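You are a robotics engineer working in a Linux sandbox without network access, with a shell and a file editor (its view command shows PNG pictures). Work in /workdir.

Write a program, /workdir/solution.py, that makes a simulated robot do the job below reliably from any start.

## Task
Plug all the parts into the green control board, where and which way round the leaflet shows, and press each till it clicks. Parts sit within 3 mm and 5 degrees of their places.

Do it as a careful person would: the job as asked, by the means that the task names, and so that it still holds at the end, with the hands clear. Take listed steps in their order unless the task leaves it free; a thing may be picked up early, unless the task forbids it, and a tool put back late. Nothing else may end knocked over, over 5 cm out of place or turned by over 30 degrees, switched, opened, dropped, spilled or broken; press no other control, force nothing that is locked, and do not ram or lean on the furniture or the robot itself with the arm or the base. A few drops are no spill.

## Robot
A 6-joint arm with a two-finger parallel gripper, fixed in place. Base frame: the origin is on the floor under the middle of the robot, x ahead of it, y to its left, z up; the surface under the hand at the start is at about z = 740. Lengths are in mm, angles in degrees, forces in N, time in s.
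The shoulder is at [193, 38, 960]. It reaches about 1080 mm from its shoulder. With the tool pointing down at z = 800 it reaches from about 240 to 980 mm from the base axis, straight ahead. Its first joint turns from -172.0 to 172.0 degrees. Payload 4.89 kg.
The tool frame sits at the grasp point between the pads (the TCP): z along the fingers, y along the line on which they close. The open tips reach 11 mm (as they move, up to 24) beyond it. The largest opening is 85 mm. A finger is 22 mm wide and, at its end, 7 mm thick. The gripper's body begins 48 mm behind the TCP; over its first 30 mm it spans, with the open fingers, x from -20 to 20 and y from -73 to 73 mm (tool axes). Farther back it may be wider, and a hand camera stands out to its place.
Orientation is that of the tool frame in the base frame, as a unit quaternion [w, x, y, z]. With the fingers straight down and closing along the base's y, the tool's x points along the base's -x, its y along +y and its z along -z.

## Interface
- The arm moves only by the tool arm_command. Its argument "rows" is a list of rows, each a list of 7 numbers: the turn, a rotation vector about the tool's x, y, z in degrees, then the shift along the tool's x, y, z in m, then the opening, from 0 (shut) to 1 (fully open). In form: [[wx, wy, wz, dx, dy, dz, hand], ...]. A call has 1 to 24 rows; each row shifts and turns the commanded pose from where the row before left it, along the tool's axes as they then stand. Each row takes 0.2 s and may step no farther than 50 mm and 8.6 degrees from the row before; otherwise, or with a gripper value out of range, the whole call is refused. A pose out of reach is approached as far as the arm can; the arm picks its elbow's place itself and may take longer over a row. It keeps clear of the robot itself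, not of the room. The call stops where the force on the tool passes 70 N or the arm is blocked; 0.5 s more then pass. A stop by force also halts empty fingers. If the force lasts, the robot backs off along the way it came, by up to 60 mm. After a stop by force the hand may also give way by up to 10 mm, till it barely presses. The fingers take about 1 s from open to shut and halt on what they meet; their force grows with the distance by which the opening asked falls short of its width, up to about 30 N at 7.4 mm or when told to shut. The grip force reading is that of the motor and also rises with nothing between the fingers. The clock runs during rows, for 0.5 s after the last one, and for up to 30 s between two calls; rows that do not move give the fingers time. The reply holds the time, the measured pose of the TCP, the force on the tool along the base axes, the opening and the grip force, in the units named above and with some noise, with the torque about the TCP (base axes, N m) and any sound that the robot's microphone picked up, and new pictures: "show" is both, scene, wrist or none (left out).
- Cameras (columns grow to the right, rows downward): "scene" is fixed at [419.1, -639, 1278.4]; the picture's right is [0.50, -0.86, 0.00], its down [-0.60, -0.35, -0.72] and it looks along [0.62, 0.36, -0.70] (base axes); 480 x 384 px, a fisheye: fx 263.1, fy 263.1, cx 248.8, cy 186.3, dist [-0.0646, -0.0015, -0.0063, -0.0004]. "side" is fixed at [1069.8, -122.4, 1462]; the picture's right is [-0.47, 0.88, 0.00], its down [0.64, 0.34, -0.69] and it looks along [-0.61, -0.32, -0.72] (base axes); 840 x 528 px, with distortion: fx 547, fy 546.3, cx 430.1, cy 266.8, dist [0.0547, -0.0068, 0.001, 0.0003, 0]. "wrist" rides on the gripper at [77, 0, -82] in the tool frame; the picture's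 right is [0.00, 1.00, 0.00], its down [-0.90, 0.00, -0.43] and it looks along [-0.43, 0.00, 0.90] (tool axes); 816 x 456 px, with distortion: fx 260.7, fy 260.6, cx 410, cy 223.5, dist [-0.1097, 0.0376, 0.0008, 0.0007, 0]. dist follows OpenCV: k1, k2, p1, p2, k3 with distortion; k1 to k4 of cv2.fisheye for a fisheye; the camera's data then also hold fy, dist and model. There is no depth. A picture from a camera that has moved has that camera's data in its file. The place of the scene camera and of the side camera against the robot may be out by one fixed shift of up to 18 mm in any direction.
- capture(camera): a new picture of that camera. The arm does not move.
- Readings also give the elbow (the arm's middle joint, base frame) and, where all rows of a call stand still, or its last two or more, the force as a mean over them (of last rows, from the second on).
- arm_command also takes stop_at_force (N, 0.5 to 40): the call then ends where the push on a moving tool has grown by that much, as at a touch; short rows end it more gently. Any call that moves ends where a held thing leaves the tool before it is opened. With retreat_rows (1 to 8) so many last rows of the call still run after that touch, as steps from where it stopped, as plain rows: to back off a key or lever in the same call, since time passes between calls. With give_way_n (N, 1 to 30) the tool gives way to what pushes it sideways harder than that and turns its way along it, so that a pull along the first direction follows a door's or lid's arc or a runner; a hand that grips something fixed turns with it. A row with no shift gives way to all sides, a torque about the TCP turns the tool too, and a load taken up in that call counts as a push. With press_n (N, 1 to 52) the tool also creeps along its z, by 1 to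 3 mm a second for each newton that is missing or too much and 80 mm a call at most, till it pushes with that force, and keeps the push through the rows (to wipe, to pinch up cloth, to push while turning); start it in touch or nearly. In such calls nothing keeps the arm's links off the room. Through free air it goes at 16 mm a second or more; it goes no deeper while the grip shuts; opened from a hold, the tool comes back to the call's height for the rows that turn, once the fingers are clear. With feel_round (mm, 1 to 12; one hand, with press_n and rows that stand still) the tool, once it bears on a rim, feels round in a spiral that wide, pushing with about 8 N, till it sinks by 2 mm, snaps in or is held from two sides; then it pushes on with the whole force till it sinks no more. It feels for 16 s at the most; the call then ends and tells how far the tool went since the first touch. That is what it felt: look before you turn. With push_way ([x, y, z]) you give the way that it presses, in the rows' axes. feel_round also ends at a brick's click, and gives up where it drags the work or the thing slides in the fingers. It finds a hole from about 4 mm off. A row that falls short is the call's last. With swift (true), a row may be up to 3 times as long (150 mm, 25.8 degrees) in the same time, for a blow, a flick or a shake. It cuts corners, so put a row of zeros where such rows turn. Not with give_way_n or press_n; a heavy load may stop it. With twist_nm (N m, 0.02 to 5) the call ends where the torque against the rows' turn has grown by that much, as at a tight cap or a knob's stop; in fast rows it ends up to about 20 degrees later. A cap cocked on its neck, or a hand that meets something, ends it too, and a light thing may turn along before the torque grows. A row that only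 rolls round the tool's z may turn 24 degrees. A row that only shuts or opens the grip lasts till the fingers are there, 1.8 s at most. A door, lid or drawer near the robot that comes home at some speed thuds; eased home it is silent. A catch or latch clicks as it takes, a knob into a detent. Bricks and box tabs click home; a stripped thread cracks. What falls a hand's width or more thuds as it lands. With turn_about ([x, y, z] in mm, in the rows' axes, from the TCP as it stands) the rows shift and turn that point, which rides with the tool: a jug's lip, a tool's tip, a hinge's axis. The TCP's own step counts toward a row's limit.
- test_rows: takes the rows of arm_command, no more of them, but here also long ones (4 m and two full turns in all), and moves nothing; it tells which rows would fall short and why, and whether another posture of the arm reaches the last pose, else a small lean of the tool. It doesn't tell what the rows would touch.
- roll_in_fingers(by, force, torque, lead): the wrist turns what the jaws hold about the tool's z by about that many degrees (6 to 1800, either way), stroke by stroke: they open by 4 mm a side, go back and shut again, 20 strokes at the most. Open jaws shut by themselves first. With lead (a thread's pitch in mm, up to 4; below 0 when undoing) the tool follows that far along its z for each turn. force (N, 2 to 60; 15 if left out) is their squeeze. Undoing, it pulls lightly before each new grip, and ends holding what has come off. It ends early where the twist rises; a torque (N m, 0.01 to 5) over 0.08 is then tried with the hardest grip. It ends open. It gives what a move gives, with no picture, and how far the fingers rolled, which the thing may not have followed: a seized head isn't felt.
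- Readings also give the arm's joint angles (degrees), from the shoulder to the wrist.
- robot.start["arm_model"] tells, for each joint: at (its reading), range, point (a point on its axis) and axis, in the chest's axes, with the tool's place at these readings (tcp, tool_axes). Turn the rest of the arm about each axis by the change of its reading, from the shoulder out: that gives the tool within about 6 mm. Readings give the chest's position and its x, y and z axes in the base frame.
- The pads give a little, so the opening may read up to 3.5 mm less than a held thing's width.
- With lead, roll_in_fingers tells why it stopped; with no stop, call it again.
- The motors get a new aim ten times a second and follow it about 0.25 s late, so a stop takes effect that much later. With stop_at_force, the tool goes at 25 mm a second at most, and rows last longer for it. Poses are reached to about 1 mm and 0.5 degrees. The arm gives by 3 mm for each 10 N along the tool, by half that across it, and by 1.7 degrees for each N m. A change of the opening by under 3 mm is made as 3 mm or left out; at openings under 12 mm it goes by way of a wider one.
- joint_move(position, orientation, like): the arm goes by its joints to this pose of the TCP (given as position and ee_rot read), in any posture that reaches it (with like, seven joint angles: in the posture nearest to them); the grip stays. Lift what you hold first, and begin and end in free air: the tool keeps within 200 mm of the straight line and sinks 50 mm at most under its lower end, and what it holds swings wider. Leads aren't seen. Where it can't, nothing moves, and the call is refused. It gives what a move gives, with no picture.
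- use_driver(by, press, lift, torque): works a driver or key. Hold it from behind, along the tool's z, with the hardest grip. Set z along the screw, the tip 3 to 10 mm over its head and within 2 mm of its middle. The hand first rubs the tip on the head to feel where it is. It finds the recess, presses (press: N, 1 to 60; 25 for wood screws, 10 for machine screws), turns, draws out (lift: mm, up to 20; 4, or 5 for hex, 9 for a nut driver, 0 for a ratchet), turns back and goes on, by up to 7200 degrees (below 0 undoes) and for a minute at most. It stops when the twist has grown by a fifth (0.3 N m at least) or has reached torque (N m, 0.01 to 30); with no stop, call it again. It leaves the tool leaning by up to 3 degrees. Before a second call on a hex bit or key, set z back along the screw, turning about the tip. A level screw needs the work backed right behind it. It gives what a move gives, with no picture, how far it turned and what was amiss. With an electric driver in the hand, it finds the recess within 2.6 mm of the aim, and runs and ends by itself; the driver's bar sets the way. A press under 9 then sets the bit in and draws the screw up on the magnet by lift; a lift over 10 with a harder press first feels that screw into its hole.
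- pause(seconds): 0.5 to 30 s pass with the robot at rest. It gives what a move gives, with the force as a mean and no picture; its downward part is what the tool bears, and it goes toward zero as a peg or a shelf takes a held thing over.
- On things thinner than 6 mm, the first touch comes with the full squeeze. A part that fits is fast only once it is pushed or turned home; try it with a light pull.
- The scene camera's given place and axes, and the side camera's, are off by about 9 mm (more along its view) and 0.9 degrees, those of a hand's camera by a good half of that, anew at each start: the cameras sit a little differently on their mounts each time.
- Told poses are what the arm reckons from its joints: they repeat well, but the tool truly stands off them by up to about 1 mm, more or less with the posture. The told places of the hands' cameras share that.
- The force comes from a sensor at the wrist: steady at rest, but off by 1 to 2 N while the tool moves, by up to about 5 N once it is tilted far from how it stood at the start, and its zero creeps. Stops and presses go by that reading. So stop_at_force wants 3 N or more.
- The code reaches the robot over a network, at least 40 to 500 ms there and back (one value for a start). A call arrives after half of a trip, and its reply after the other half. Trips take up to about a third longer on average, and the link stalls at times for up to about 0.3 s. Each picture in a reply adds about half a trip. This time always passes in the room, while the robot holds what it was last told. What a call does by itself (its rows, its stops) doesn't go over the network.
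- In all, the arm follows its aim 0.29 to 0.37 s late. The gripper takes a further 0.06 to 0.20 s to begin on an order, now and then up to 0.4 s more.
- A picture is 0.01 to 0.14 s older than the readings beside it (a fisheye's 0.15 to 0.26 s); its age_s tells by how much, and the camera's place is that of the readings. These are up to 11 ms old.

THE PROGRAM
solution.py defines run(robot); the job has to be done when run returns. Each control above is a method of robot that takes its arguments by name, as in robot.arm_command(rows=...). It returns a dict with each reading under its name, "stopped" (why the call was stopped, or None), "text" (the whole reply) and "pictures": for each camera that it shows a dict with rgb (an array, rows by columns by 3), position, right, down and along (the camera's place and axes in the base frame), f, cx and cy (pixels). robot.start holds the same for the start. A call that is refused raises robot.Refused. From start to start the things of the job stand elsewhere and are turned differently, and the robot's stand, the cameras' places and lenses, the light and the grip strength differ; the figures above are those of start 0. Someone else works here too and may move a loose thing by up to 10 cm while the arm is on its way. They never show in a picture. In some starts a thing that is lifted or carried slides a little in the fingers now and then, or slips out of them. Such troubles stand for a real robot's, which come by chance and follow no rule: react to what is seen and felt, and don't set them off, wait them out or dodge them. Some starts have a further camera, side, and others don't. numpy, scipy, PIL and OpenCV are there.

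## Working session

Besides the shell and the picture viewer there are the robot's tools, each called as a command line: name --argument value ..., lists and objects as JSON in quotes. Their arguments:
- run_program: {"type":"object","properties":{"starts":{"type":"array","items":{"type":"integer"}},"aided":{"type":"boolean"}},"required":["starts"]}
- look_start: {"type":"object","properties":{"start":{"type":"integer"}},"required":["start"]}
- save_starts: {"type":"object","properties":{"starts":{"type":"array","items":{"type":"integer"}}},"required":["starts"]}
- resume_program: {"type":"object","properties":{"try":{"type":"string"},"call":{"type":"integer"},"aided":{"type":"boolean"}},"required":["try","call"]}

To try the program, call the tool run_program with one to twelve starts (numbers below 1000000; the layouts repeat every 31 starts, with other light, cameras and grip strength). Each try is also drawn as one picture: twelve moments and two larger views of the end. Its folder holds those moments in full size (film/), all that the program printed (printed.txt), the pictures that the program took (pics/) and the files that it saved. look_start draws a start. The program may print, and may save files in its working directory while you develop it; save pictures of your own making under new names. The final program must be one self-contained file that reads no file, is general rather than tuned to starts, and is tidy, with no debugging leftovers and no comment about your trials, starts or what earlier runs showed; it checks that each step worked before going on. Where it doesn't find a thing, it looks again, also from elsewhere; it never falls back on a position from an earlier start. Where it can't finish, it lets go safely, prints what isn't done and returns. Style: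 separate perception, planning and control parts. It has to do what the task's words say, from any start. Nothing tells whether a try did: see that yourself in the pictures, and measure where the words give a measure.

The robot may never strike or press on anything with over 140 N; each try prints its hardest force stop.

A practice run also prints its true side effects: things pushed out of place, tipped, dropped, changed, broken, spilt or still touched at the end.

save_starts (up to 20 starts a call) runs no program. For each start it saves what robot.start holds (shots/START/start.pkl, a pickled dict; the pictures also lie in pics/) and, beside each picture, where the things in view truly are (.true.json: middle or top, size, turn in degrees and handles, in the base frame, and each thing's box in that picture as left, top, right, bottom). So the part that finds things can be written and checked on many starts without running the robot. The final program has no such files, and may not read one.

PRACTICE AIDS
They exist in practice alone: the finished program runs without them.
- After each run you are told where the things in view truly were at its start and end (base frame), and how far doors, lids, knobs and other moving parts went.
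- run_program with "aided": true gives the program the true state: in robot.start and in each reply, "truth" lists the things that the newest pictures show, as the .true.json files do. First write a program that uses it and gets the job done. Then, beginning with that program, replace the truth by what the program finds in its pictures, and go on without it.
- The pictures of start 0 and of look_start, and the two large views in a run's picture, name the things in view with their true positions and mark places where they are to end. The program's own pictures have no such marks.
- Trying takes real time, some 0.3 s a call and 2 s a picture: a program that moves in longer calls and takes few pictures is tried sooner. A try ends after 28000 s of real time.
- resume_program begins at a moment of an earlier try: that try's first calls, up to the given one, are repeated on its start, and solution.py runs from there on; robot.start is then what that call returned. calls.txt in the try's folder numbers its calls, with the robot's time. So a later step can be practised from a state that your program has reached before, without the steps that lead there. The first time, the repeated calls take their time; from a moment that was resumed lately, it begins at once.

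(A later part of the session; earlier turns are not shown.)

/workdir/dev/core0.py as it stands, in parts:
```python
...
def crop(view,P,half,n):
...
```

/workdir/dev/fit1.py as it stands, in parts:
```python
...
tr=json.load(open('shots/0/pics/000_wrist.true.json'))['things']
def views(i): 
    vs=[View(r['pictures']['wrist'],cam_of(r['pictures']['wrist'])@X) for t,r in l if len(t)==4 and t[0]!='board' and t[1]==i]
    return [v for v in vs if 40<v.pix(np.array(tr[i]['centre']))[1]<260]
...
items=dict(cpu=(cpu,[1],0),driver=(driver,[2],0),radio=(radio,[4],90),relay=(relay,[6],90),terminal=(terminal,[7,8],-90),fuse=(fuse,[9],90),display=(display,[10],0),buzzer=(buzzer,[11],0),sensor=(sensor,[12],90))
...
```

View /workdir/start0/pics/000_side.png

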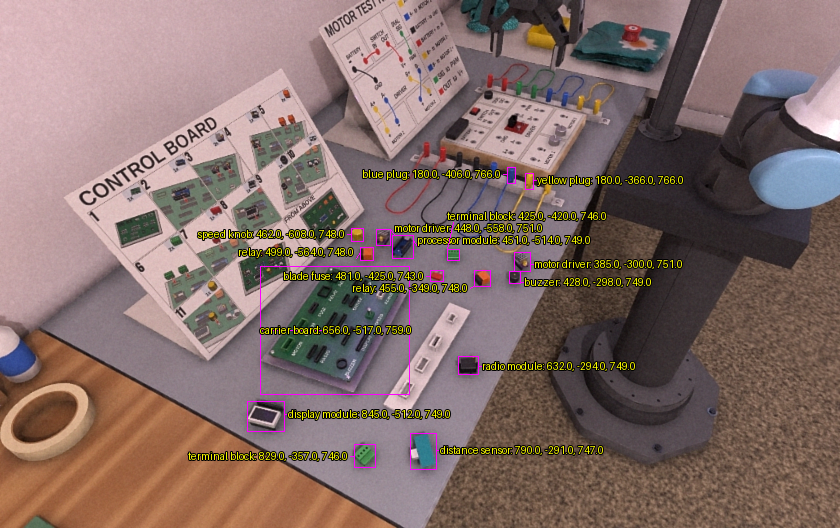

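View /workdir/start0/pics/000_wrist.png

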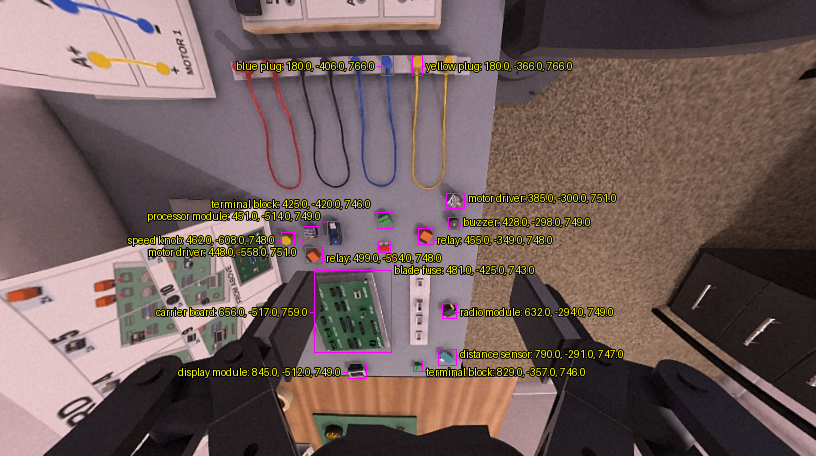

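```bash
cd /workdir; cat dev/ba.py; cat dev/fit4.py; cat dev/fit2.py; cat truthlist.py; python3 -c "
import json
t=json.load(open('shots/0/pics/000_wrist.true.json'))
for x in t['things']: print(x)
print({k:v for k,v in t.items() if k!='things'})
"; ls pics
```

```text
import sys;sys.path.insert(0,'/workdir/dev')
from base import *
from scipy.optimize import least_squares
l=pickle.load(open('runs/006_start0/log.pkl','rb'))
b=[r['pictures']['wrist'] for t,r in l if t[0]=='board']
ADV=dict(A=722,B=722,C=722,D=722,E=667,F=611,G=778,I=278,L=611,M=833,N=722,O=778,P=667,R=722,S=667,T=611,U=722,V=667,Y=667,Z=611)
def glyph(ch,w,h,t):
    im=np.zeros((400,400),np.uint8);cv2.putText(im,ch,(50,300),cv2.FONT_HERSHEY_SIMPLEX,10,255,1)
    x,y,ww,hh=cv2.boundingRect(im);ys,xs=np.nonzero(im)
    return (xs-x+.5)/ww,(ys-y+.5)/hh
def label(text,em,S=4,pad=1.5):
    W=sum(ADV[c] for c in text)*em/1000;H=.688*em;t=.135*em;K=16
    w=int(round((W+2*pad)*S/2))*2+1;h=int(round((H+2*pad)*S/2))*2+1
    im=np.zeros((h*K//S,w*K//S),np.uint8);x=-W/2
    for c in text:
        a=ADV[c]*em/1000;u,v=glyph(c,0,0,0);m=(.015 if c in 'AVYT' else .055)*em+t/2
        for uu,vv in zip(u,v): cv2.circle(im,(int((im.shape[1]/2-.5+K*(x+m+uu*(a-2*m)))*16),int((im.shape[0]/2-.5+K*(-H/2+t/2+vv*(H-t)))*16)),int(t/2*K*16),255,-1,shift=4)
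        x+=a
    return cv2.GaussianBlur(cv2.resize(im,(w,h),interpolation=cv2.INTER_AREA).astype(np.float32),(0,0),1.0)
L=[('MOTOR',-76,36),('MOTOR',-36,36),('FUSE',3,36),('RELAY',42,36),('RELAY',78,36),('RADIO',-74,-12),('CPU',-14,-12),('DRIVER',40,-12),('DRIVER',78,-12),('BUZZER',-78,-58),('DISPLAY',-28,-61),('SPEED',22,-59),('RANGE',70,-55)]
if __name__=='__main__':
    B=pose(rz(-173),[656,-517,740]);S=4
    def match(p,B,T,xy,z,rad):
        h,w=T.shape;n=int(rad*S)
        o=B@[xy[0]-(w//2+n)/S,xy[1]+(h//2+n)/S,z,1]
        im=rectify(p,o[:3],B[:3,0],-B[:3,1],(w+2*n+.5)/S,(h+2*n+.5)/S,S)[...,0].astype(np.float32)
        c=cv2.matchTemplate(im,T,cv2.TM_CCOEFF_NORMED);j,i=np.unravel_index(c.argmax(),c.shape)
        if not(0<i<2*n and 0<j<2*n): return 0,None
        dx=.5*(c[j,i-1]-c[j,i+1])/(c[j,i-1]+c[j,i+1]-2*c[j,i]);dy=.5*(c[j-1,i]-c[j+1,i])/(c[j-1,i]+c[j+1,i]-2*c[j,i])
        return c[j,i],project(p,(B@[xy[0]+(i+dx-n)/S,xy[1]-(j+dy-n)/S,z,1])[:3])
    em=7.6;Z=17;X=np.eye(4);P=np.array([x[1:] for x in L],float);devs=np.zeros((len(b),6))
    tools=[cam_of(p)@inv(CAM) for p in b]
    for it in range(5):
        cams=[with_cam(p,t@se3(d)@CAM@X) for p,t,d in zip(b,tools,devs)]
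        for e in ((7.0,7.2,7.4,7.6,7.8,8.0) if it==0 else np.arange(-2,3)*.05+em):
            Ts=[label(x[0],e) for x in L[:5]]
            sc=np.mean([match(cams[22],B,T,xy,Z,10)[0] for T,xy in zip(Ts,P)])
            if e in(7.0,) or sc>=best or (it and e==em-.1): best,be=sc,e
        em=be;print('em',em,best)
        Ts=[label(x[0],em) for x in L]
        obs=[]
        for k,p in enumerate(cams):
            for j,T in enumerate(Ts):
                s,uv=match(p,B,T,P[j],Z,10 if it==0 else 2)
                if s>.72: obs.append((k,j,uv,s))
        print(len(obs),np.bincount([o[1] for o in obs]))
        K=np.array([o[0] for o in obs]);J=np.array([o[1] for o in obs]);UV=np.array([o[2] for o in obs])
        def res(v,full=False):
            X=se3(v[:6]);z=v[6];P=v[7:33].reshape(-1,2);d=v[33:].reshape(-1,6)
            W=(np.c_[P,np.full(13,z),np.ones(13)]@B.T)[:,:3];r=np.zeros_like(UV)
            for k in range(len(b)):
                m=K==k;r[m]=project(with_cam(b[k],tools[k]@se3(d[k])@CAM@X),W[J[m]])-UV[m]
            if full:return r
            return np.r_[r.ravel()/.15,(d/[.05,.05,.05,.2,.2,.2]).ravel(),v[:6]/[1,1,1,6,6,6]]
        v=np.r_[np.zeros(6),Z,P.ravel(),devs.ravel()]
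        v=gn(res,v,8)
        X=se3(v[:6]);Z=v[6];P=v[7:33].reshape(-1,2);devs=v[33:].reshape(-1,6)
        print(v[:7].round(2),np.median(np.abs(res(v,1))),devs.std(0).round(3))
    print(P.round(2));print(devs.round(2))
    cams=[with_cam(p,t@se3(d)@CAM@X) for p,t,d in zip(b,tools,devs)]
    pickle.dump((X,Z,P,cams,B),open('dev/ba0.pkl','wb'))
exec(open('/workdir/dev/core0.py').read())
X,Z,LP,cams,B=pickle.load(open('dev/ba0.pkl','rb'))
CAM=pose(np.array([[0,1,0],[-0.902,0,-0.4317],[-0.4317,0,0.902]]).T,[77.4,0,-82])
l=pickle.load(open('runs/007_start0/log.pkl','rb'))
def tip(w): return np.sqrt(57.5**2-(w/2-5.7)**2)-33
def link(a,b,width,thick,colour='finger'):
    a,b=np.array(a,float),np.array(b,float);n=unit(b-a)[::-1]*(1,-1)*thick/2
    ring=np.array([a-n,a+n,b+n,b-n])
    return Solid(*[np.c_[np.full(4,x),ring] for x in(-width/2,width/2)],colour)
def hand(w,dz=0,t=6.6,pw=22,e=0):
    z=tip(w)+dz;h=w/2+e
    one=[box(pw,t,z-37.5,z,'finger',y=h+t/2),link((h+10,z-7),(h+10,z-40),14,8),link((h+1,z-45),(h+31,z-51),27,13),link((13.2,-77.5),(h+7.5,z-44.5),39,12),link((h+25.5,z-51),(h*.17+55,-63-h*.56),27,12)]
    return one+[s.moved(turn('z',180)) for s in one]+[box(40,75,-100,-64,'finger'),cylinder(76,-142,-95,'finger')]
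W=[(t[1],View(r['pictures']['wrist'],CAM@X)) for t,r in l if t[0]=='w']
for w,v in W:
    f=lambda t=6.6,pw=22,e=0:hand(w,0,t,pw,e)[0::5][:2]
    p,Ts=fit_params(lambda e=0:[s for s in hand(w,0,6.6,22,e)[0:6:5]],dict(e=0.),[(np.eye(4),[v],np.array([.001,.001,.001,.001,2,2]))],reaches=(4,3,2,2))
    print(w,untwist(Ts[0]).round(2))
ims=[overlay(v,Shape(hand(w)),np.eye(4),half=60,n=630,centre=[0,0,-5]) for w,v in W[0:7:3]]
S=[]
for t,r in l:
    if t[0]=='side':
        p=r['pictures']['side'];v=View(p,cam_of(p));v.cam[:3,3]+=[0,6,0]
        sh=Shape(hand(30)+[box(24,24,-26,2,'black').moved(CAM),box(20,38,-125,-70,'black',-47),cylinder(80,-290,-142,'white')],2)
        S.append(overlay(v,sh,t[1],half=130,n=630,centre=[20,0,-90]))
cv2.imwrite('pics/m.png',np.vstack([np.hstack(ims),np.hstack(S)])[...,::-1])
exec(open('/workdir/dev/fit1.py').read().split("if __name__")[0])
def frame(l,w,h,t,col,x,y):
    return [box(l,t,0,h,col,x,y-w/2+t/2),box(l,t,0,h,col,x,y+w/2-t/2),box(t,w-2*t,0,h,col,x-l/2+t/2,y),box(t,w-2*t,0,h,col,x+l/2-t/2,y)]
S=dict(m1=(-76,48,24,11.5,8,'green'),m2=(-36,48,24,11.5,8,'green'),f=(3,48,21,8.5,7,'black'),r1=(42,48,21,18,7,'black'),r2=(78,48,21,18,7,'black'),
 rf=(-73,-7,30,6,8,'black'),rb=(-73,7,25,6,8,'black'),cf=(-14,-7.6,46,6,8,'black'),cb=(-14,7.6,41,6,8,'black'),d1f=(40,-7,24,6,8,'black'),d1b=(40,7,19,6,8,'black'),d2f=(78,-7,24,6,8,'black'),d2b=(78,7,19,6,8,'black'),
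 pf=(-28,-56,40,6,8,'black'),pb=(-28,-30,35,6,8,'black'),s=(70,-44,16,11,8,'white'))
p0={}
for k,v in S.items():
    for n,x in zip('xylwh',v): p0[k+'_'+n]=float(x)
p0.update(L=200.,W=140.,PL=220.,PW=160.,pz=-14.,bx=-77.,by=-45.,bd=16.,bh=7.,kx=22.,ky=-46.,kd=6.,kh=19.,kb=7.,kl=13.,kw=13.,sx=96.,sy=66.,sh=2.,sd=5.5,px=0.,py=0.)
def board(**p):
    out=[box(p['L'],p['W'],-1.6,0,'pcb'),box(p['PL'],p['PW'],p['pz']-4,p['pz'],'silver',p['px'],p['py'])]
    for k,v in S.items(): out.append(box(p[k+'_l'],p[k+'_w'],0,p[k+'_h'],v[5],p[k+'_x'],p[k+'_y']))
    out+=[cylinder(p['bd'],0,p['bh'],'black',p['bx'],p['by']),cylinder(p['kd'],p['kb'],p['kh'],'silver',p['kx'],p['ky']),box(p['kl'],p['kw'],0,p['kb'],'pcb',p['kx'],p['ky'])]
    out+=[cylinder(p['sd'],0,p['sh'],'silver',a*p['sx'],b*p['sy']) for a in(-1,1) for b in(-1,1)]
    return out
vs=[]
for c in cams:
    c=dict(c);c['rgb']=c['rgb'][:268];vs.append(View(c,cam_of(c)))
p,Ts=fit_params(board,p0,[(B@shift(0,0,Z),vs[::1],np.array([.001,.001,1,1,1,.001]))],reaches=(4,4,3,2,1.5,1.5),sig=2)
print(untwist(inverse(B)@Ts[0]))
print(apply(inverse(Ts[0])@B,np.c_[LP,np.full(13,Z)]).round(2))
sh=Shape(board(**p))
cv2.imwrite('pics/m.png',np.hstack([overlay(vs[k],sh,Ts[0],half=h,n=950,creases=False,centre=c) for k,h,c in((1,62,[-30,-30,0]),(15,60,[50,20,0]))])[...,::-1])
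import json,glob,sys
def things(s):
    out={}
    for f in glob.glob(f'shots/{s}/pics/*.true.json'):
        for t in json.load(open(f))['things']:
            if 'size' in t: out[(t['name'],tuple(t['centre']))]=t
    return sorted(out.values(),key=lambda t:t['name'])
if __name__=='__main__':
    for s in sys.argv[1:]:
        print('==',s)
        for t in things(s):
            print('  ',t['name'],t['centre'],t['size'],t['yaw'],t['tilt'],t['foot_top_z'],{k:v for k,v in t.items() if k not in('name','centre','size','yaw','tilt','foot_top_z','box')})
{'name': 'carrier board', 'centre': [656.0, -517.0, 759.0], 'size': [220.0, 160.0, 38.0], 'yaw': -173.0, 'tilt': 0, 'foot_top_z': [740.0, 778.0], 'box': [314, 270, 391, 352]}
{'name': 'processor module', 'centre': [451.0, -514.0, 749.0], 'size': [48.0, 20.0, 18.0], 'yaw': 1.0, 'tilt': 0, 'foot_top_z': [740.0, 758.0], 'box': [327, 221, 343, 245]}
{'name': 'motor driver', 'centre': [385.0, -300.0, 751.0], 'size': [24.0, 18.0, 21.0], 'yaw': 58.0, 'tilt': 0, 'foot_top_z': [740.0, 761.0], 'box': [446, 193, 464, 208]}
{'name': 'motor driver', 'centre': [448.0, -558.0, 751.0], 'size': [24.0, 18.0, 21.0], 'yaw': 5.0, 'tilt': 0, 'foot_top_z': [740.0, 761.0], 'box': [303, 226, 319, 239]}
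{'name': 'radio module', 'centre': [632.0, -294.0, 749.0], 'size': [30.0, 18.0, 26.0], 'yaw': -60.0, 'tilt': 91, 'foot_top_z': [740.0, 758.0], 'box': [442, 303, 456, 318]}
{'name': 'relay', 'centre': [499.0, -564.0, 748.0], 'size': [19.0, 16.0, 22.0], 'yaw': -149.0, 'tilt': 90, 'foot_top_z': [740.0, 755.0], 'box': [305, 247, 322, 263]}
{'name': 'relay', 'centre': [455.0, -349.0, 748.0], 'size': [19.0, 16.0, 22.0], 'yaw': -121.0, 'tilt': 90, 'foot_top_z': [740.0, 755.0], 'box': [418, 228, 433, 244]}
{'name': 'terminal block', 'centre': [425.0, -420.0, 746.0], 'size': [21.0, 13.0, 20.0], 'yaw': -64.0, 'tilt': 90, 'foot_top_z': [740.0, 753.0], 'box': [377, 212, 393, 228]}
{'name': 'terminal block', 'centre': [829.0, -357.0, 746.0], 'size': [21.0, 13.0, 20.0], 'yaw': -14.0, 'tilt': 90, 'foot_top_z': [740.0, 753.0], 'box': [413, 361, 422, 371]}
{'name': 'blade fuse', 'centre': [481.0, -425.0, 743.0], 'size': [19.0, 5.0, 20.0], 'yaw': 94.0, 'tilt': 90, 'foot_top_z': [740.0, 745.0], 'box': [378, 241, 390, 252]}
{'name': 'display module', 'centre': [845.0, -512.0, 749.0], 'size': [40.0, 30.0, 18.0], 'yaw': 103.0, 'tilt': 0, 'foot_top_z': [740.0, 758.0], 'box': [347, 363, 366, 378]}
{'name': 'buzzer', 'centre': [428.0, -298.0, 749.0], 'size': [19.0, 19.0, 17.0], 'yaw': 80.0, 'tilt': 0, 'foot_top_z': [740.0, 757.0], 'box': [448, 217, 459, 229]}
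{'name': 'distance sensor', 'centre': [790.0, -291.0, 747.0], 'size': [45.0, 14.0, 29.0], 'yaw': -137.0, 'tilt': 90, 'foot_top_z': [740.0, 754.0], 'box': [438, 349, 456, 365]}
{'name': 'speed knob', 'centre': [462.0, -608.0, 748.0], 'size': [19.0, 19.0, 17.0], 'yaw': -5.0, 'tilt': 0, 'foot_top_z': [740.0, 757.0], 'box': [281, 232, 294, 245]}
{'name': 'yellow plug', 'centre': [180.0, -366.0, 766.0], 'size': [13.0, 13.0, 47.0], 'yaw': 0.0, 'tilt': 0, 'foot_top_z': [743.0, 790.0], 'box': [412, 55, 422, 75]}
{'name': 'blue plug', 'centre': [180.0, -406.0, 766.0], 'size': [13.0, 13.0, 47.0], 'yaw': 0.0, 'tilt': 0, 'foot_top_z': [743.0, 790.0], 'box': [381, 55, 393, 75]}
{'time_s': 0.0}
leaf0.png
leaf1.png
leaf10.png
leaf11.png
leaf12.png
leaf13.png
leaf14.png
leaf2.png
leaf3.png
leaf4.png
leaf5.png
leaf6.png
leaf7.png
leaf8.png
leaf9.png
m.png
m2.png
m3.png
mos_pcb.png
mos_top.png
```

```bash
cd /workdir; python3 -c "
import cv2,glob
for f in sorted(glob.glob('pics/*.png')): print(f,cv2.imread(f).shape)
"; cat dev/base.py; python3 -c "
import pickle
s=pickle.load(open('shots/0/start.pkl','rb'))
for k,v in s.items():
    if k=='pictures':
        for n,p in v.items(): print(n,{a:b for a,b in p.items() if a!='rgb'})
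    else: print(k,v)
"
```

```text
pics/leaf0.png (675, 900, 3)
pics/leaf1.png (675, 900, 3)
pics/leaf10.png (675, 900, 3)
pics/leaf11.png (675, 900, 3)
pics/leaf12.png (675, 900, 3)
pics/leaf13.png (675, 900, 3)
pics/leaf14.png (675, 900, 3)
pics/leaf2.png (675, 900, 3)
pics/leaf3.png (675, 900, 3)
pics/leaf4.png (675, 900, 3)
pics/leaf5.png (675, 900, 3)
pics/leaf6.png (675, 900, 3)
pics/leaf7.png (675, 900, 3)
pics/leaf8.png (675, 900, 3)
pics/leaf9.png (675, 900, 3)
pics/m.png (756, 1890, 3)
pics/m2.png (1260, 1890, 3)
pics/m3.png (630, 1890, 3)
pics/mos_pcb.png (1360, 1840, 3)
pics/mos_top.png (1360, 1840, 3)
import numpy as np, cv2, pickle, os, time
from scipy.spatial.transform import Rotation as Rot
def pose(R,p):
    T=np.eye(4);T[:3,:3]=R;T[:3,3]=p;return T
def inv(T):
    return pose(T[:3,:3].T,-T[:3,:3].T@T[:3,3])
def rz(a): return Rot.from_euler('z',a,degrees=True).as_matrix()
def ry(a): return Rot.from_euler('y',a,degrees=True).as_matrix()
def rx(a): return Rot.from_euler('x',a,degrees=True).as_matrix()
DOWN=np.diag([-1.,1,-1])
def tool_of(r):
    w,x,y,z=r['ee_rot']
    return pose(Rot.from_quat([x,y,z,w]).as_matrix(),r['position'])
CAM=pose(np.array([[0,1,0],[-0.902,0,-0.4317],[-0.4317,0,0.902]]).T,[77.4,0,-82])
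def rows_between(A,B,hand,step=40,turn=7):
    D=inv(A)@B
    rv=Rot.from_matrix(D[:3,:3]).as_rotvec()
    n=max(1,int(np.ceil(max(np.linalg.norm(D[:3,3])/step,np.degrees(np.linalg.norm(rv))/turn))))
    rows=[];P=np.eye(4)
    for i in range(1,n+1):
        Q=pose(Rot.from_rotvec(rv*i/n).as_matrix(),D[:3,3]*i/n)
        E=inv(P)@Q;P=Q
        rows.append([*np.degrees(Rot.from_matrix(E[:3,:3]).as_rotvec()).tolist(),*(E[:3,3]/1000).tolist(),hand])
    return rows
class Arm:
    def __init__(s,robot):
        s.r=robot;s.last=robot.start;s.hand=1.0;s.log=[]
    @property
    def T(s): return tool_of(s.last)
    def cmd(s,rows,**k):
        s.last=s.r.arm_command(rows=rows,**k)
        if s.last['stopped']: print('STOP',s.last['stopped'])
        return s.last
    def go(s,B,step=40,turn=7,**k):
        rows=rows_between(s.T,B,s.hand,step,turn)
        for i in range(0,len(rows),24):
            r=s.cmd(rows[i:i+24],**k)
            if r['stopped']: break
        E=inv(B)@s.T
        return np.round(E[:3,3],2),round(np.degrees(Rot.from_matrix(E[:3,:3]).magnitude()),2)
    def grip(s,w,n=1):
        s.hand=float(np.clip(w/85,0,1));return s.cmd([[0,0,0,0,0,0,s.hand]]*n)
    def snap(s,tag='',cam='wrist'):
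        r=s.r.capture(camera=cam)
        s.log.append((tag,r));return r
    def save(s,name='log.pkl'):
        pickle.dump(s.log,open(name,'wb'))
def project(pic,P):
    Rm=np.array([pic['right'],pic['down'],pic['along']]);Q=(np.asarray(P,float)-pic['position'])@Rm.T
    x=Q[...,0]/Q[...,2];y=Q[...,1]/Q[...,2];r2=x*x+y*y
    k1,k2,p1,p2,k3=pic['dist']
    d=1+r2*(k1+r2*(k2+r2*k3))
    return np.stack([pic['f']*(x*d+2*p1*x*y+p2*(r2+2*x*x))+pic['cx'],pic['fy']*(y*d+p1*(r2+2*y*y)+2*p2*x*y)+pic['cy']],-1)
def rectify(pic,o,ex,ey,w,h,s):
    u,v=np.meshgrid(np.arange(int(w*s))/s,np.arange(int(h*s))/s)
    uv=project(pic,o+u[...,None]*ex+v[...,None]*ey).astype(np.float32)
    return cv2.remap(pic['rgb'],uv[...,0],uv[...,1],cv2.INTER_CUBIC)
def view_pose(P,yaw,pitch,dist,up=15):
    """tool pose: camera sees P at `dist`, `up` deg above the picture centre; tool pitched (neg = camera side down)"""
    R=rz(yaw)@DOWN@ry(pitch)
    Rc=R@CAM[:3,:3]
    d=Rc@[0,-np.sin(np.radians(up)),np.cos(np.radians(up))]
    return pose(Rc,np.array(P)-d*dist)@inv(CAM)
def lowest(T):
    pts=np.array([[x,y,z] for x in(-11,11) for y in(-50,50) for z in (11,)]+[[100,0,-70]])
    return (pts@T[:3,:3].T+T[:3,3])[:,2].min()
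HAND=np.array([[x,y,z] for x in(-11,11) for y in(-50,50) for z in (12,-20)]+[[x,y,z] for x in(-20,20) for y in(-73,73) for z in (-48,-78)]+[[x,y,z] for x in(60,105) for y in(-45,45) for z in (-70,-110)]+[[x,y,z] for x in(-55,55) for y in(-55,55) for z in (-150,-300)],float)
def clear_of_leaflet(T,lf):
    R=rz(lf['yaw']+180);th=np.radians(63)
    o=np.array([*lf['centre'][:2],740.])+R@[0,96,0];n=R@[0,np.sin(th),np.cos(th)]
    return ((HAND@T[:3,:3].T+T[:3,3]-o)@n).min()
def cam_of(p):
    R=np.array([p['right'],p['down'],p['along']]).T
    u,_,vt=np.linalg.svd(R)
    return pose(u@vt,p['position'])
def with_cam(p,C):
    q=dict(p);q['right'],q['down'],q['along']=C[:3,:3].T;q['position']=C[:3,3];return q
def se3(v):
    return pose(Rot.from_rotvec(np.radians(v[:3])).as_matrix(),v[3:6])
def gn(f,v,n=10,eps=1e-3,c=2.0):
    v=np.array(v,float)
    for _ in range(n):
        r=f(v);J=np.array([(f(v+eps*e)-r)/eps for e in np.eye(len(v))]).T
        w=1/np.sqrt(1+(r/c)**2)
        d=np.linalg.solve((J.T*w)@J+1e-6*np.eye(len(v)),-(J.T*w)@r);v+=d
        if np.abs(d).max()<1e-3:break
    return v
stopped None
text time_s: 0.0
position: [305.0, -370.5, 1089.3]
ee_rot: [0.001, 0.001, 1.0, 0.0]
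force: [0.0, 0.0, 0.0]
torque: [0.0, 0.0, 0.0]
grip_width: 85.2
grip_force: 0.0
joint angles: [-74.2, -8.9, 0.0, 106.0, 97.1, 89.9, -74.0]
elbow: [49.0, 64.9, 1380.1]
chest position: [0.1, -0.1, 959.9]
chest axes: [[1.0, 0.0, 0.0], [0.0, 1.0, 0.0], [0.0, 0.0, 1.0]]
time_s 0.0
position [305.0, -370.5, 1089.3]
ee_rot [0.001, 0.001, 1.0, 0.0]
force [0.0, 0.0, 0.0]
torque [0.0, 0.0, 0.0]
grip_width 85.2
grip_force 0.0
joint angles [-74.2, -8.9, 0.0, 106.0, 97.1, 89.9, -74.0]
elbow [49.0, 64.9, 1380.1]
chest position [0.1, -0.1, 959.9]
chest axes [[1.0, 0.0, 0.0], [0.0, 1.0, 0.0], [0.0, 0.0, 1.0]]
scene {'position': array([ 419.1, -639. , 1278.4]), 'right': array([ 0.5017, -0.865 ,  0.    ]), 'down': array([-0.6035, -0.35  , -0.7164]), 'along': array([ 0.6197,  0.3594, -0.6977]), 'f': 263.1, 'cx': 248.8, 'cy': 186.3, 'fy': 263.1, 'dist': array([-0.0646, -0.0015, -0.0063, -0.0004]), 'model': 'fisheye', 'age_s': 0.211}
wrist {'position': array([ 227.3, -370.6, 1171.4]), 'right': array([2.1e-03, 1.0e+00, 3.0e-04]), 'down': array([ 0.902 , -0.002 ,  0.4317]), 'along': array([ 4.317e-01, -6.000e-04, -9.020e-01]), 'f': 260.7, 'cx': 410.0, 'cy': 223.5, 'fy': 260.6, 'dist': array([-0.1097,  0.0376,  0.0008,  0.0007,  0.    ]), 'model': 'radial', 'age_s': 0.034}
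side {'position': array([1069.8, -122.4, 1462. ]), 'right': array([-0.4659,  0.8848,  0.    ]), 'down': array([ 0.6408,  0.3374, -0.6895]), 'along': array([-0.6101, -0.3213, -0.7242]), 'f': 547.0, 'cx': 430.1, 'cy': 266.8, 'fy': 546.3, 'dist': array([ 0.0547, -0.0068,  0.001 ,  0.0003,  0.    ]), 'model': 'radial', 'age_s': 0.032}
arm_model {'at': [-74.16, -8.93, 0.0, 106.03, 97.13, 89.91, -74.02], 'range': [[-170.0, 170.0], [-95.0, 112.0], [0.0, 0.0], [2.0, 164.0], [-66.0, 273.0], [-170.0, 170.0], [-175.0, 175.0]], 'point': [[60.0, 0.0, 0.0], [192.8, 37.7, 0.0], [192.8, 37.7, 0.0], [48.7, 65.4, 419.8], [154.9, -308.8, 371.4], [277.1, -274.2, 371.4], [304.5, -370.4, 271.4]], 'axis': [[0.0, 0.0, 1.0], [0.962, 0.273, 0.0], [0.0, 0.0, 0.0], [0.962, 0.273, 0.0], [-0.962, -0.273, 0.0], [-0.273, 0.962, -0.0006], [0.0017, -0.0001, -1.0]], 'slides': [False, False, False, False, False, False, False], 'tcp': [304.8, -370.4, 129.4], 'tool_axes': [[-1.0, 0.0024, -0.0017], [0.0024, 1.0, -0.0001], [0.0017, -0.0001, -1.0]]}
```

View /workdir/pics/leaf0.png

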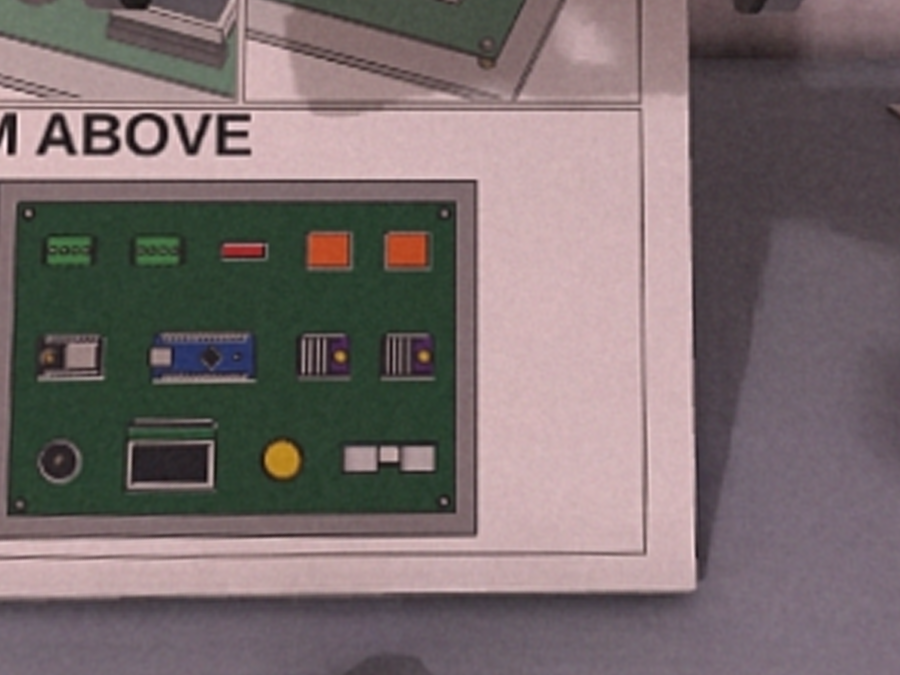

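View /workdir/pics/mos_top.png

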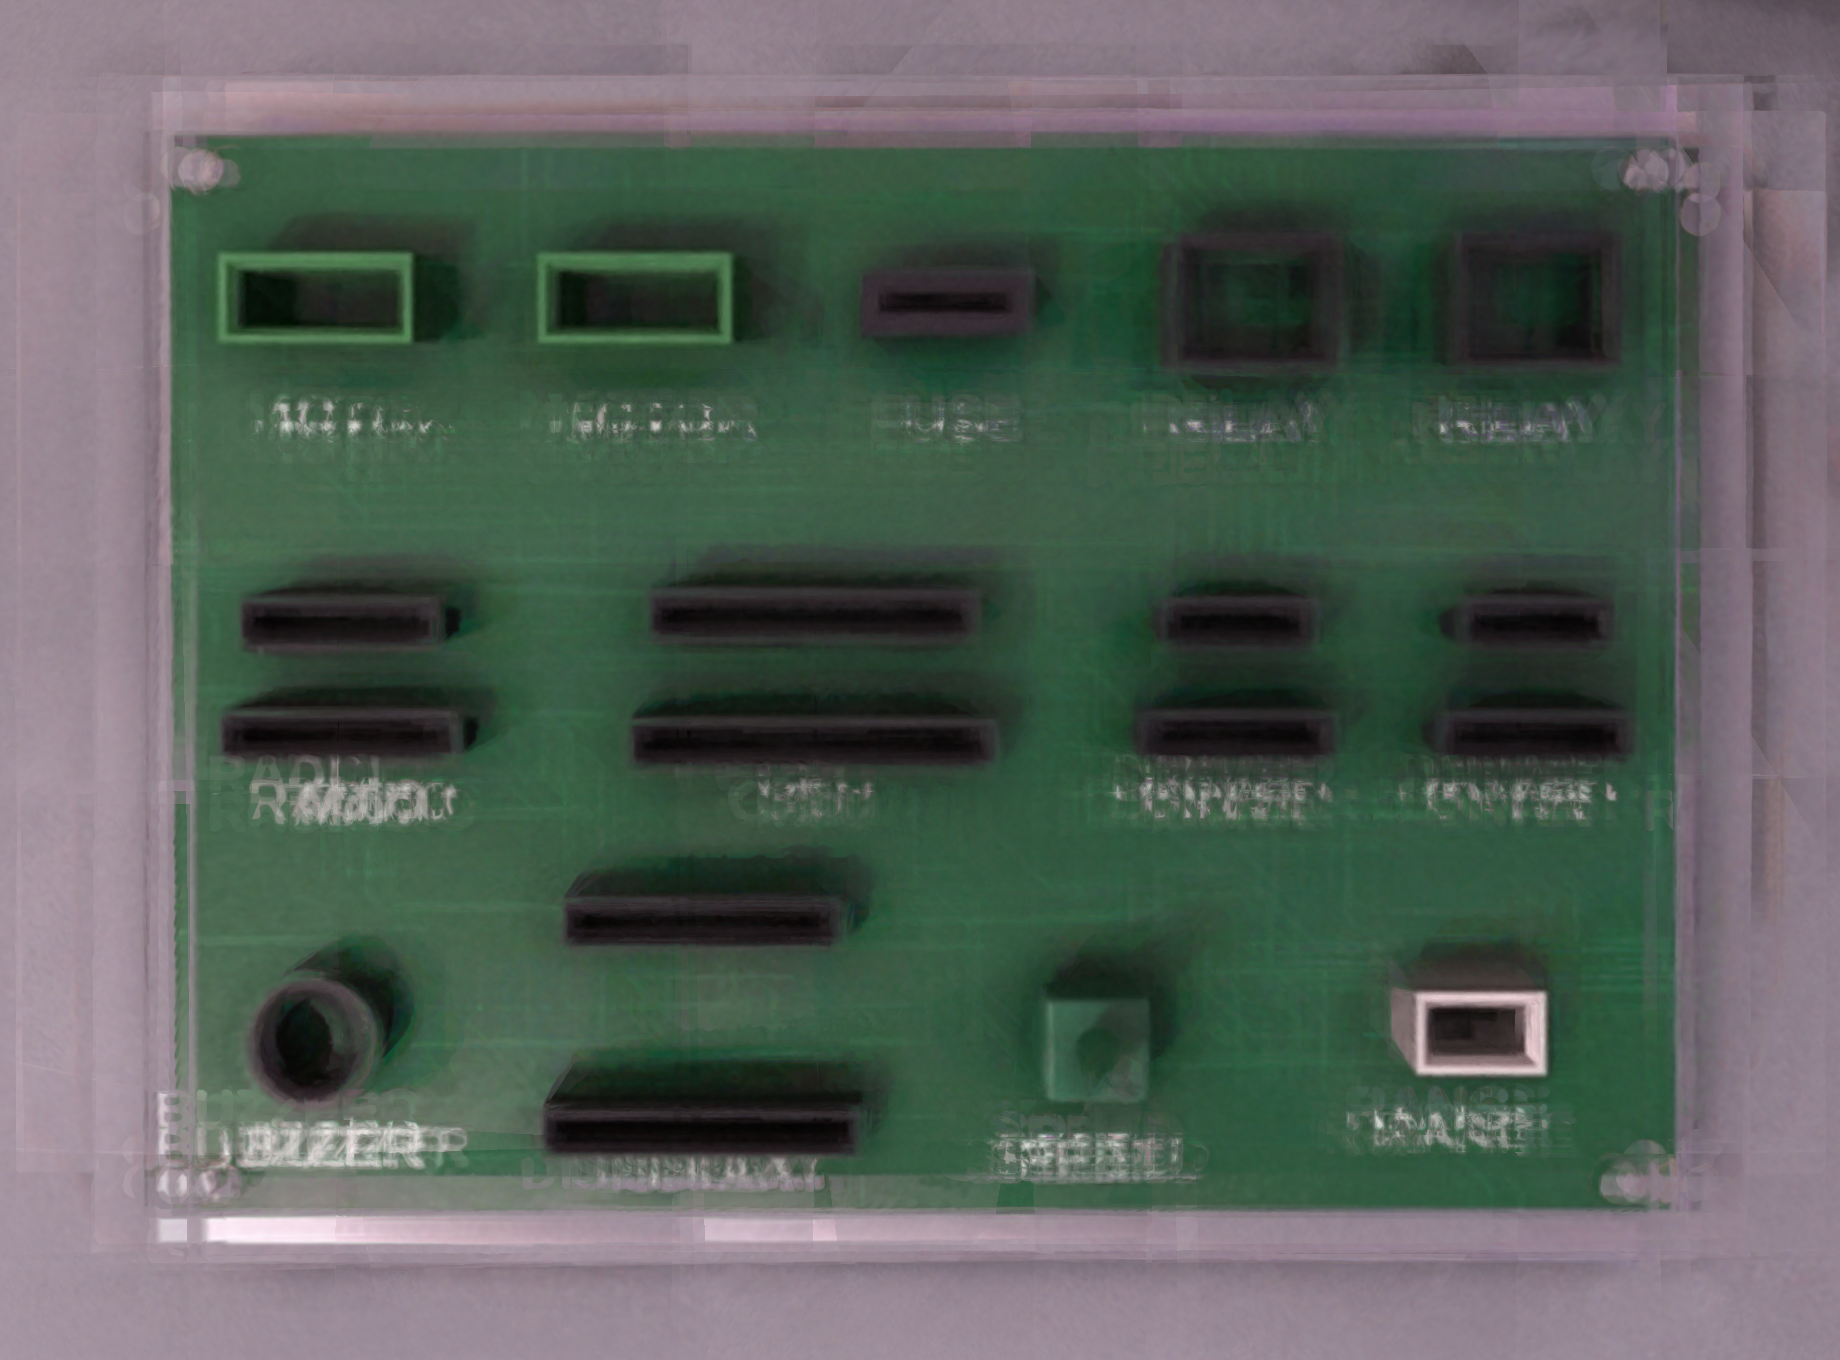

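```bash
cd /workdir; cat > dev/show1.py <<'E'
exec(open('/workdir/dev/fit1.py').read().split("if __name__")[0])
PO=pickle.load(open('dev/poses0.pkl','rb'))
ims=[]
for i in (1,2,4,6,7,9,10,11,12):
    v=views(i);print(i,len(v))
    ims.append(np.hstack([crop(v[k],np.array(tr[i]['centre'])+[0,0,1],27,210)[0] for k in (0,2,3)]))
cv2.imwrite('pics/m.png',np.vstack([np.hstack(ims[i*3:i*3+3]) for i in range(3)])[...,::-1])
print([t for t,r in l][:100])
E
python3 dev/show1.py
```

```text
1 6
2 6
4 6
6 6
7 6
9 6
10 5
11 6
12 6
['over', ('board', -173, -60, -30), ('board', -173, 0, -30), ('board', -173, 60, -30), ('board', -173, 60, 30), ('board', -173, 0, 30), ('board', -173, -60, 30), ('board', -83, -60, -30), ('board', -83, 0, -30), ('board', -83, 60, -30), ('board', -83, 60, 30), ('board', -83, 0, 30), ('board', -83, -60, 30), ('board', 7, -60, -30), ('board', 7, 0, -30), ('board', 7, 60, -30), ('board', 7, 60, 30), ('board', 7, 0, 30), ('board', 7, -60, 30), ('board', 97, -60, -30), ('board', 97, 0, -30), ('board', 97, 60, -30), ('board', 97, 60, 30), ('board', 97, 0, 30), ('board', 97, -60, 30), ('processor module', 1, 100, -25), ('motor driver', 2, 100, -25), ('motor driver', 3, 100, -25), ('radio module', 4, 100, -25), ('relay', 5, 100, -25), ('relay', 6, 100, -25), ('terminal block', 7, 100, -25), ('terminal block', 8, 100, -25), ('blade fuse', 9, 100, -25), ('display module', 10, 100, -25), ('buzzer', 11, 100, -25), ('distance sensor', 12, 100, -25), ('processor module', 1, 30, -25), ('motor driver', 2, 30, -25), ('motor driver', 3, 30, -25), ('radio module', 4, 30, -25), ('relay', 5, 30, -25), ('relay', 6, 30, -25), ('terminal block', 7, 30, -25), ('terminal block', 8, 30, -25), ('blade fuse', 9, 30, -25), ('display module', 10, 30, -25), ('buzzer', 11, 30, -25), ('distance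 sensor', 12, 30, -25), ('processor module', 1, -40, -25), ('processor module', 1, -40, 10), ('motor driver', 2, -40, -25), ('motor driver', 2, -40, 10), ('motor driver', 3, -40, -25), ('radio module', 4, -40, -25), ('radio module', 4, -40, 10), ('relay', 5, -40, -25), ('relay', 6, -40, -25), ('relay', 6, -40, 10), ('terminal block', 7, -40, -25), ('terminal block', 7, -40, 10), ('terminal block', 8, -40, -25), ('terminal block', 8, -40, 10), ('blade fuse', 9, -40, -25), ('blade fuse', 9, -40, 10), ('display module', 10, -40, -25), ('display module', 10, -40, 10), ('buzzer', 11, -40, -25), ('buzzer', 11, -40, 10), ('distance sensor', 12, -40, -25), ('distance sensor', 12, -40, 10), ('processor module', 1, -110, -25), ('motor driver', 2, -110, -25), ('motor driver', 3, -110, -25), ('radio module', 4, -110, -25), ('relay', 5, -110, -25), ('relay', 6, -110, -25), ('terminal block', 7, -110, -25), ('terminal block', 8, -110, -25), ('blade fuse', 9, -110, -25), ('display module', 10, -110, -25), ('buzzer', 11, -110, -25), ('distance sensor', 12, -110, -25), ('processor module', 1, -170, -25), ('motor driver', 2, -170, -25), ('motor driver', 3, -170, -25), ('radio module', 4, -170, -25), ('relay', 5, -170, -25), ('relay', 6, -170, -25), ('terminal block', 7, -170, -25), ('terminal block', 8, -170, -25), ('blade fuse', 9, -170, -25), ('display module', 10, -170, -25), ('buzzer', 11, -170, -25), ('distance sensor', 12, -170, -25)]
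```

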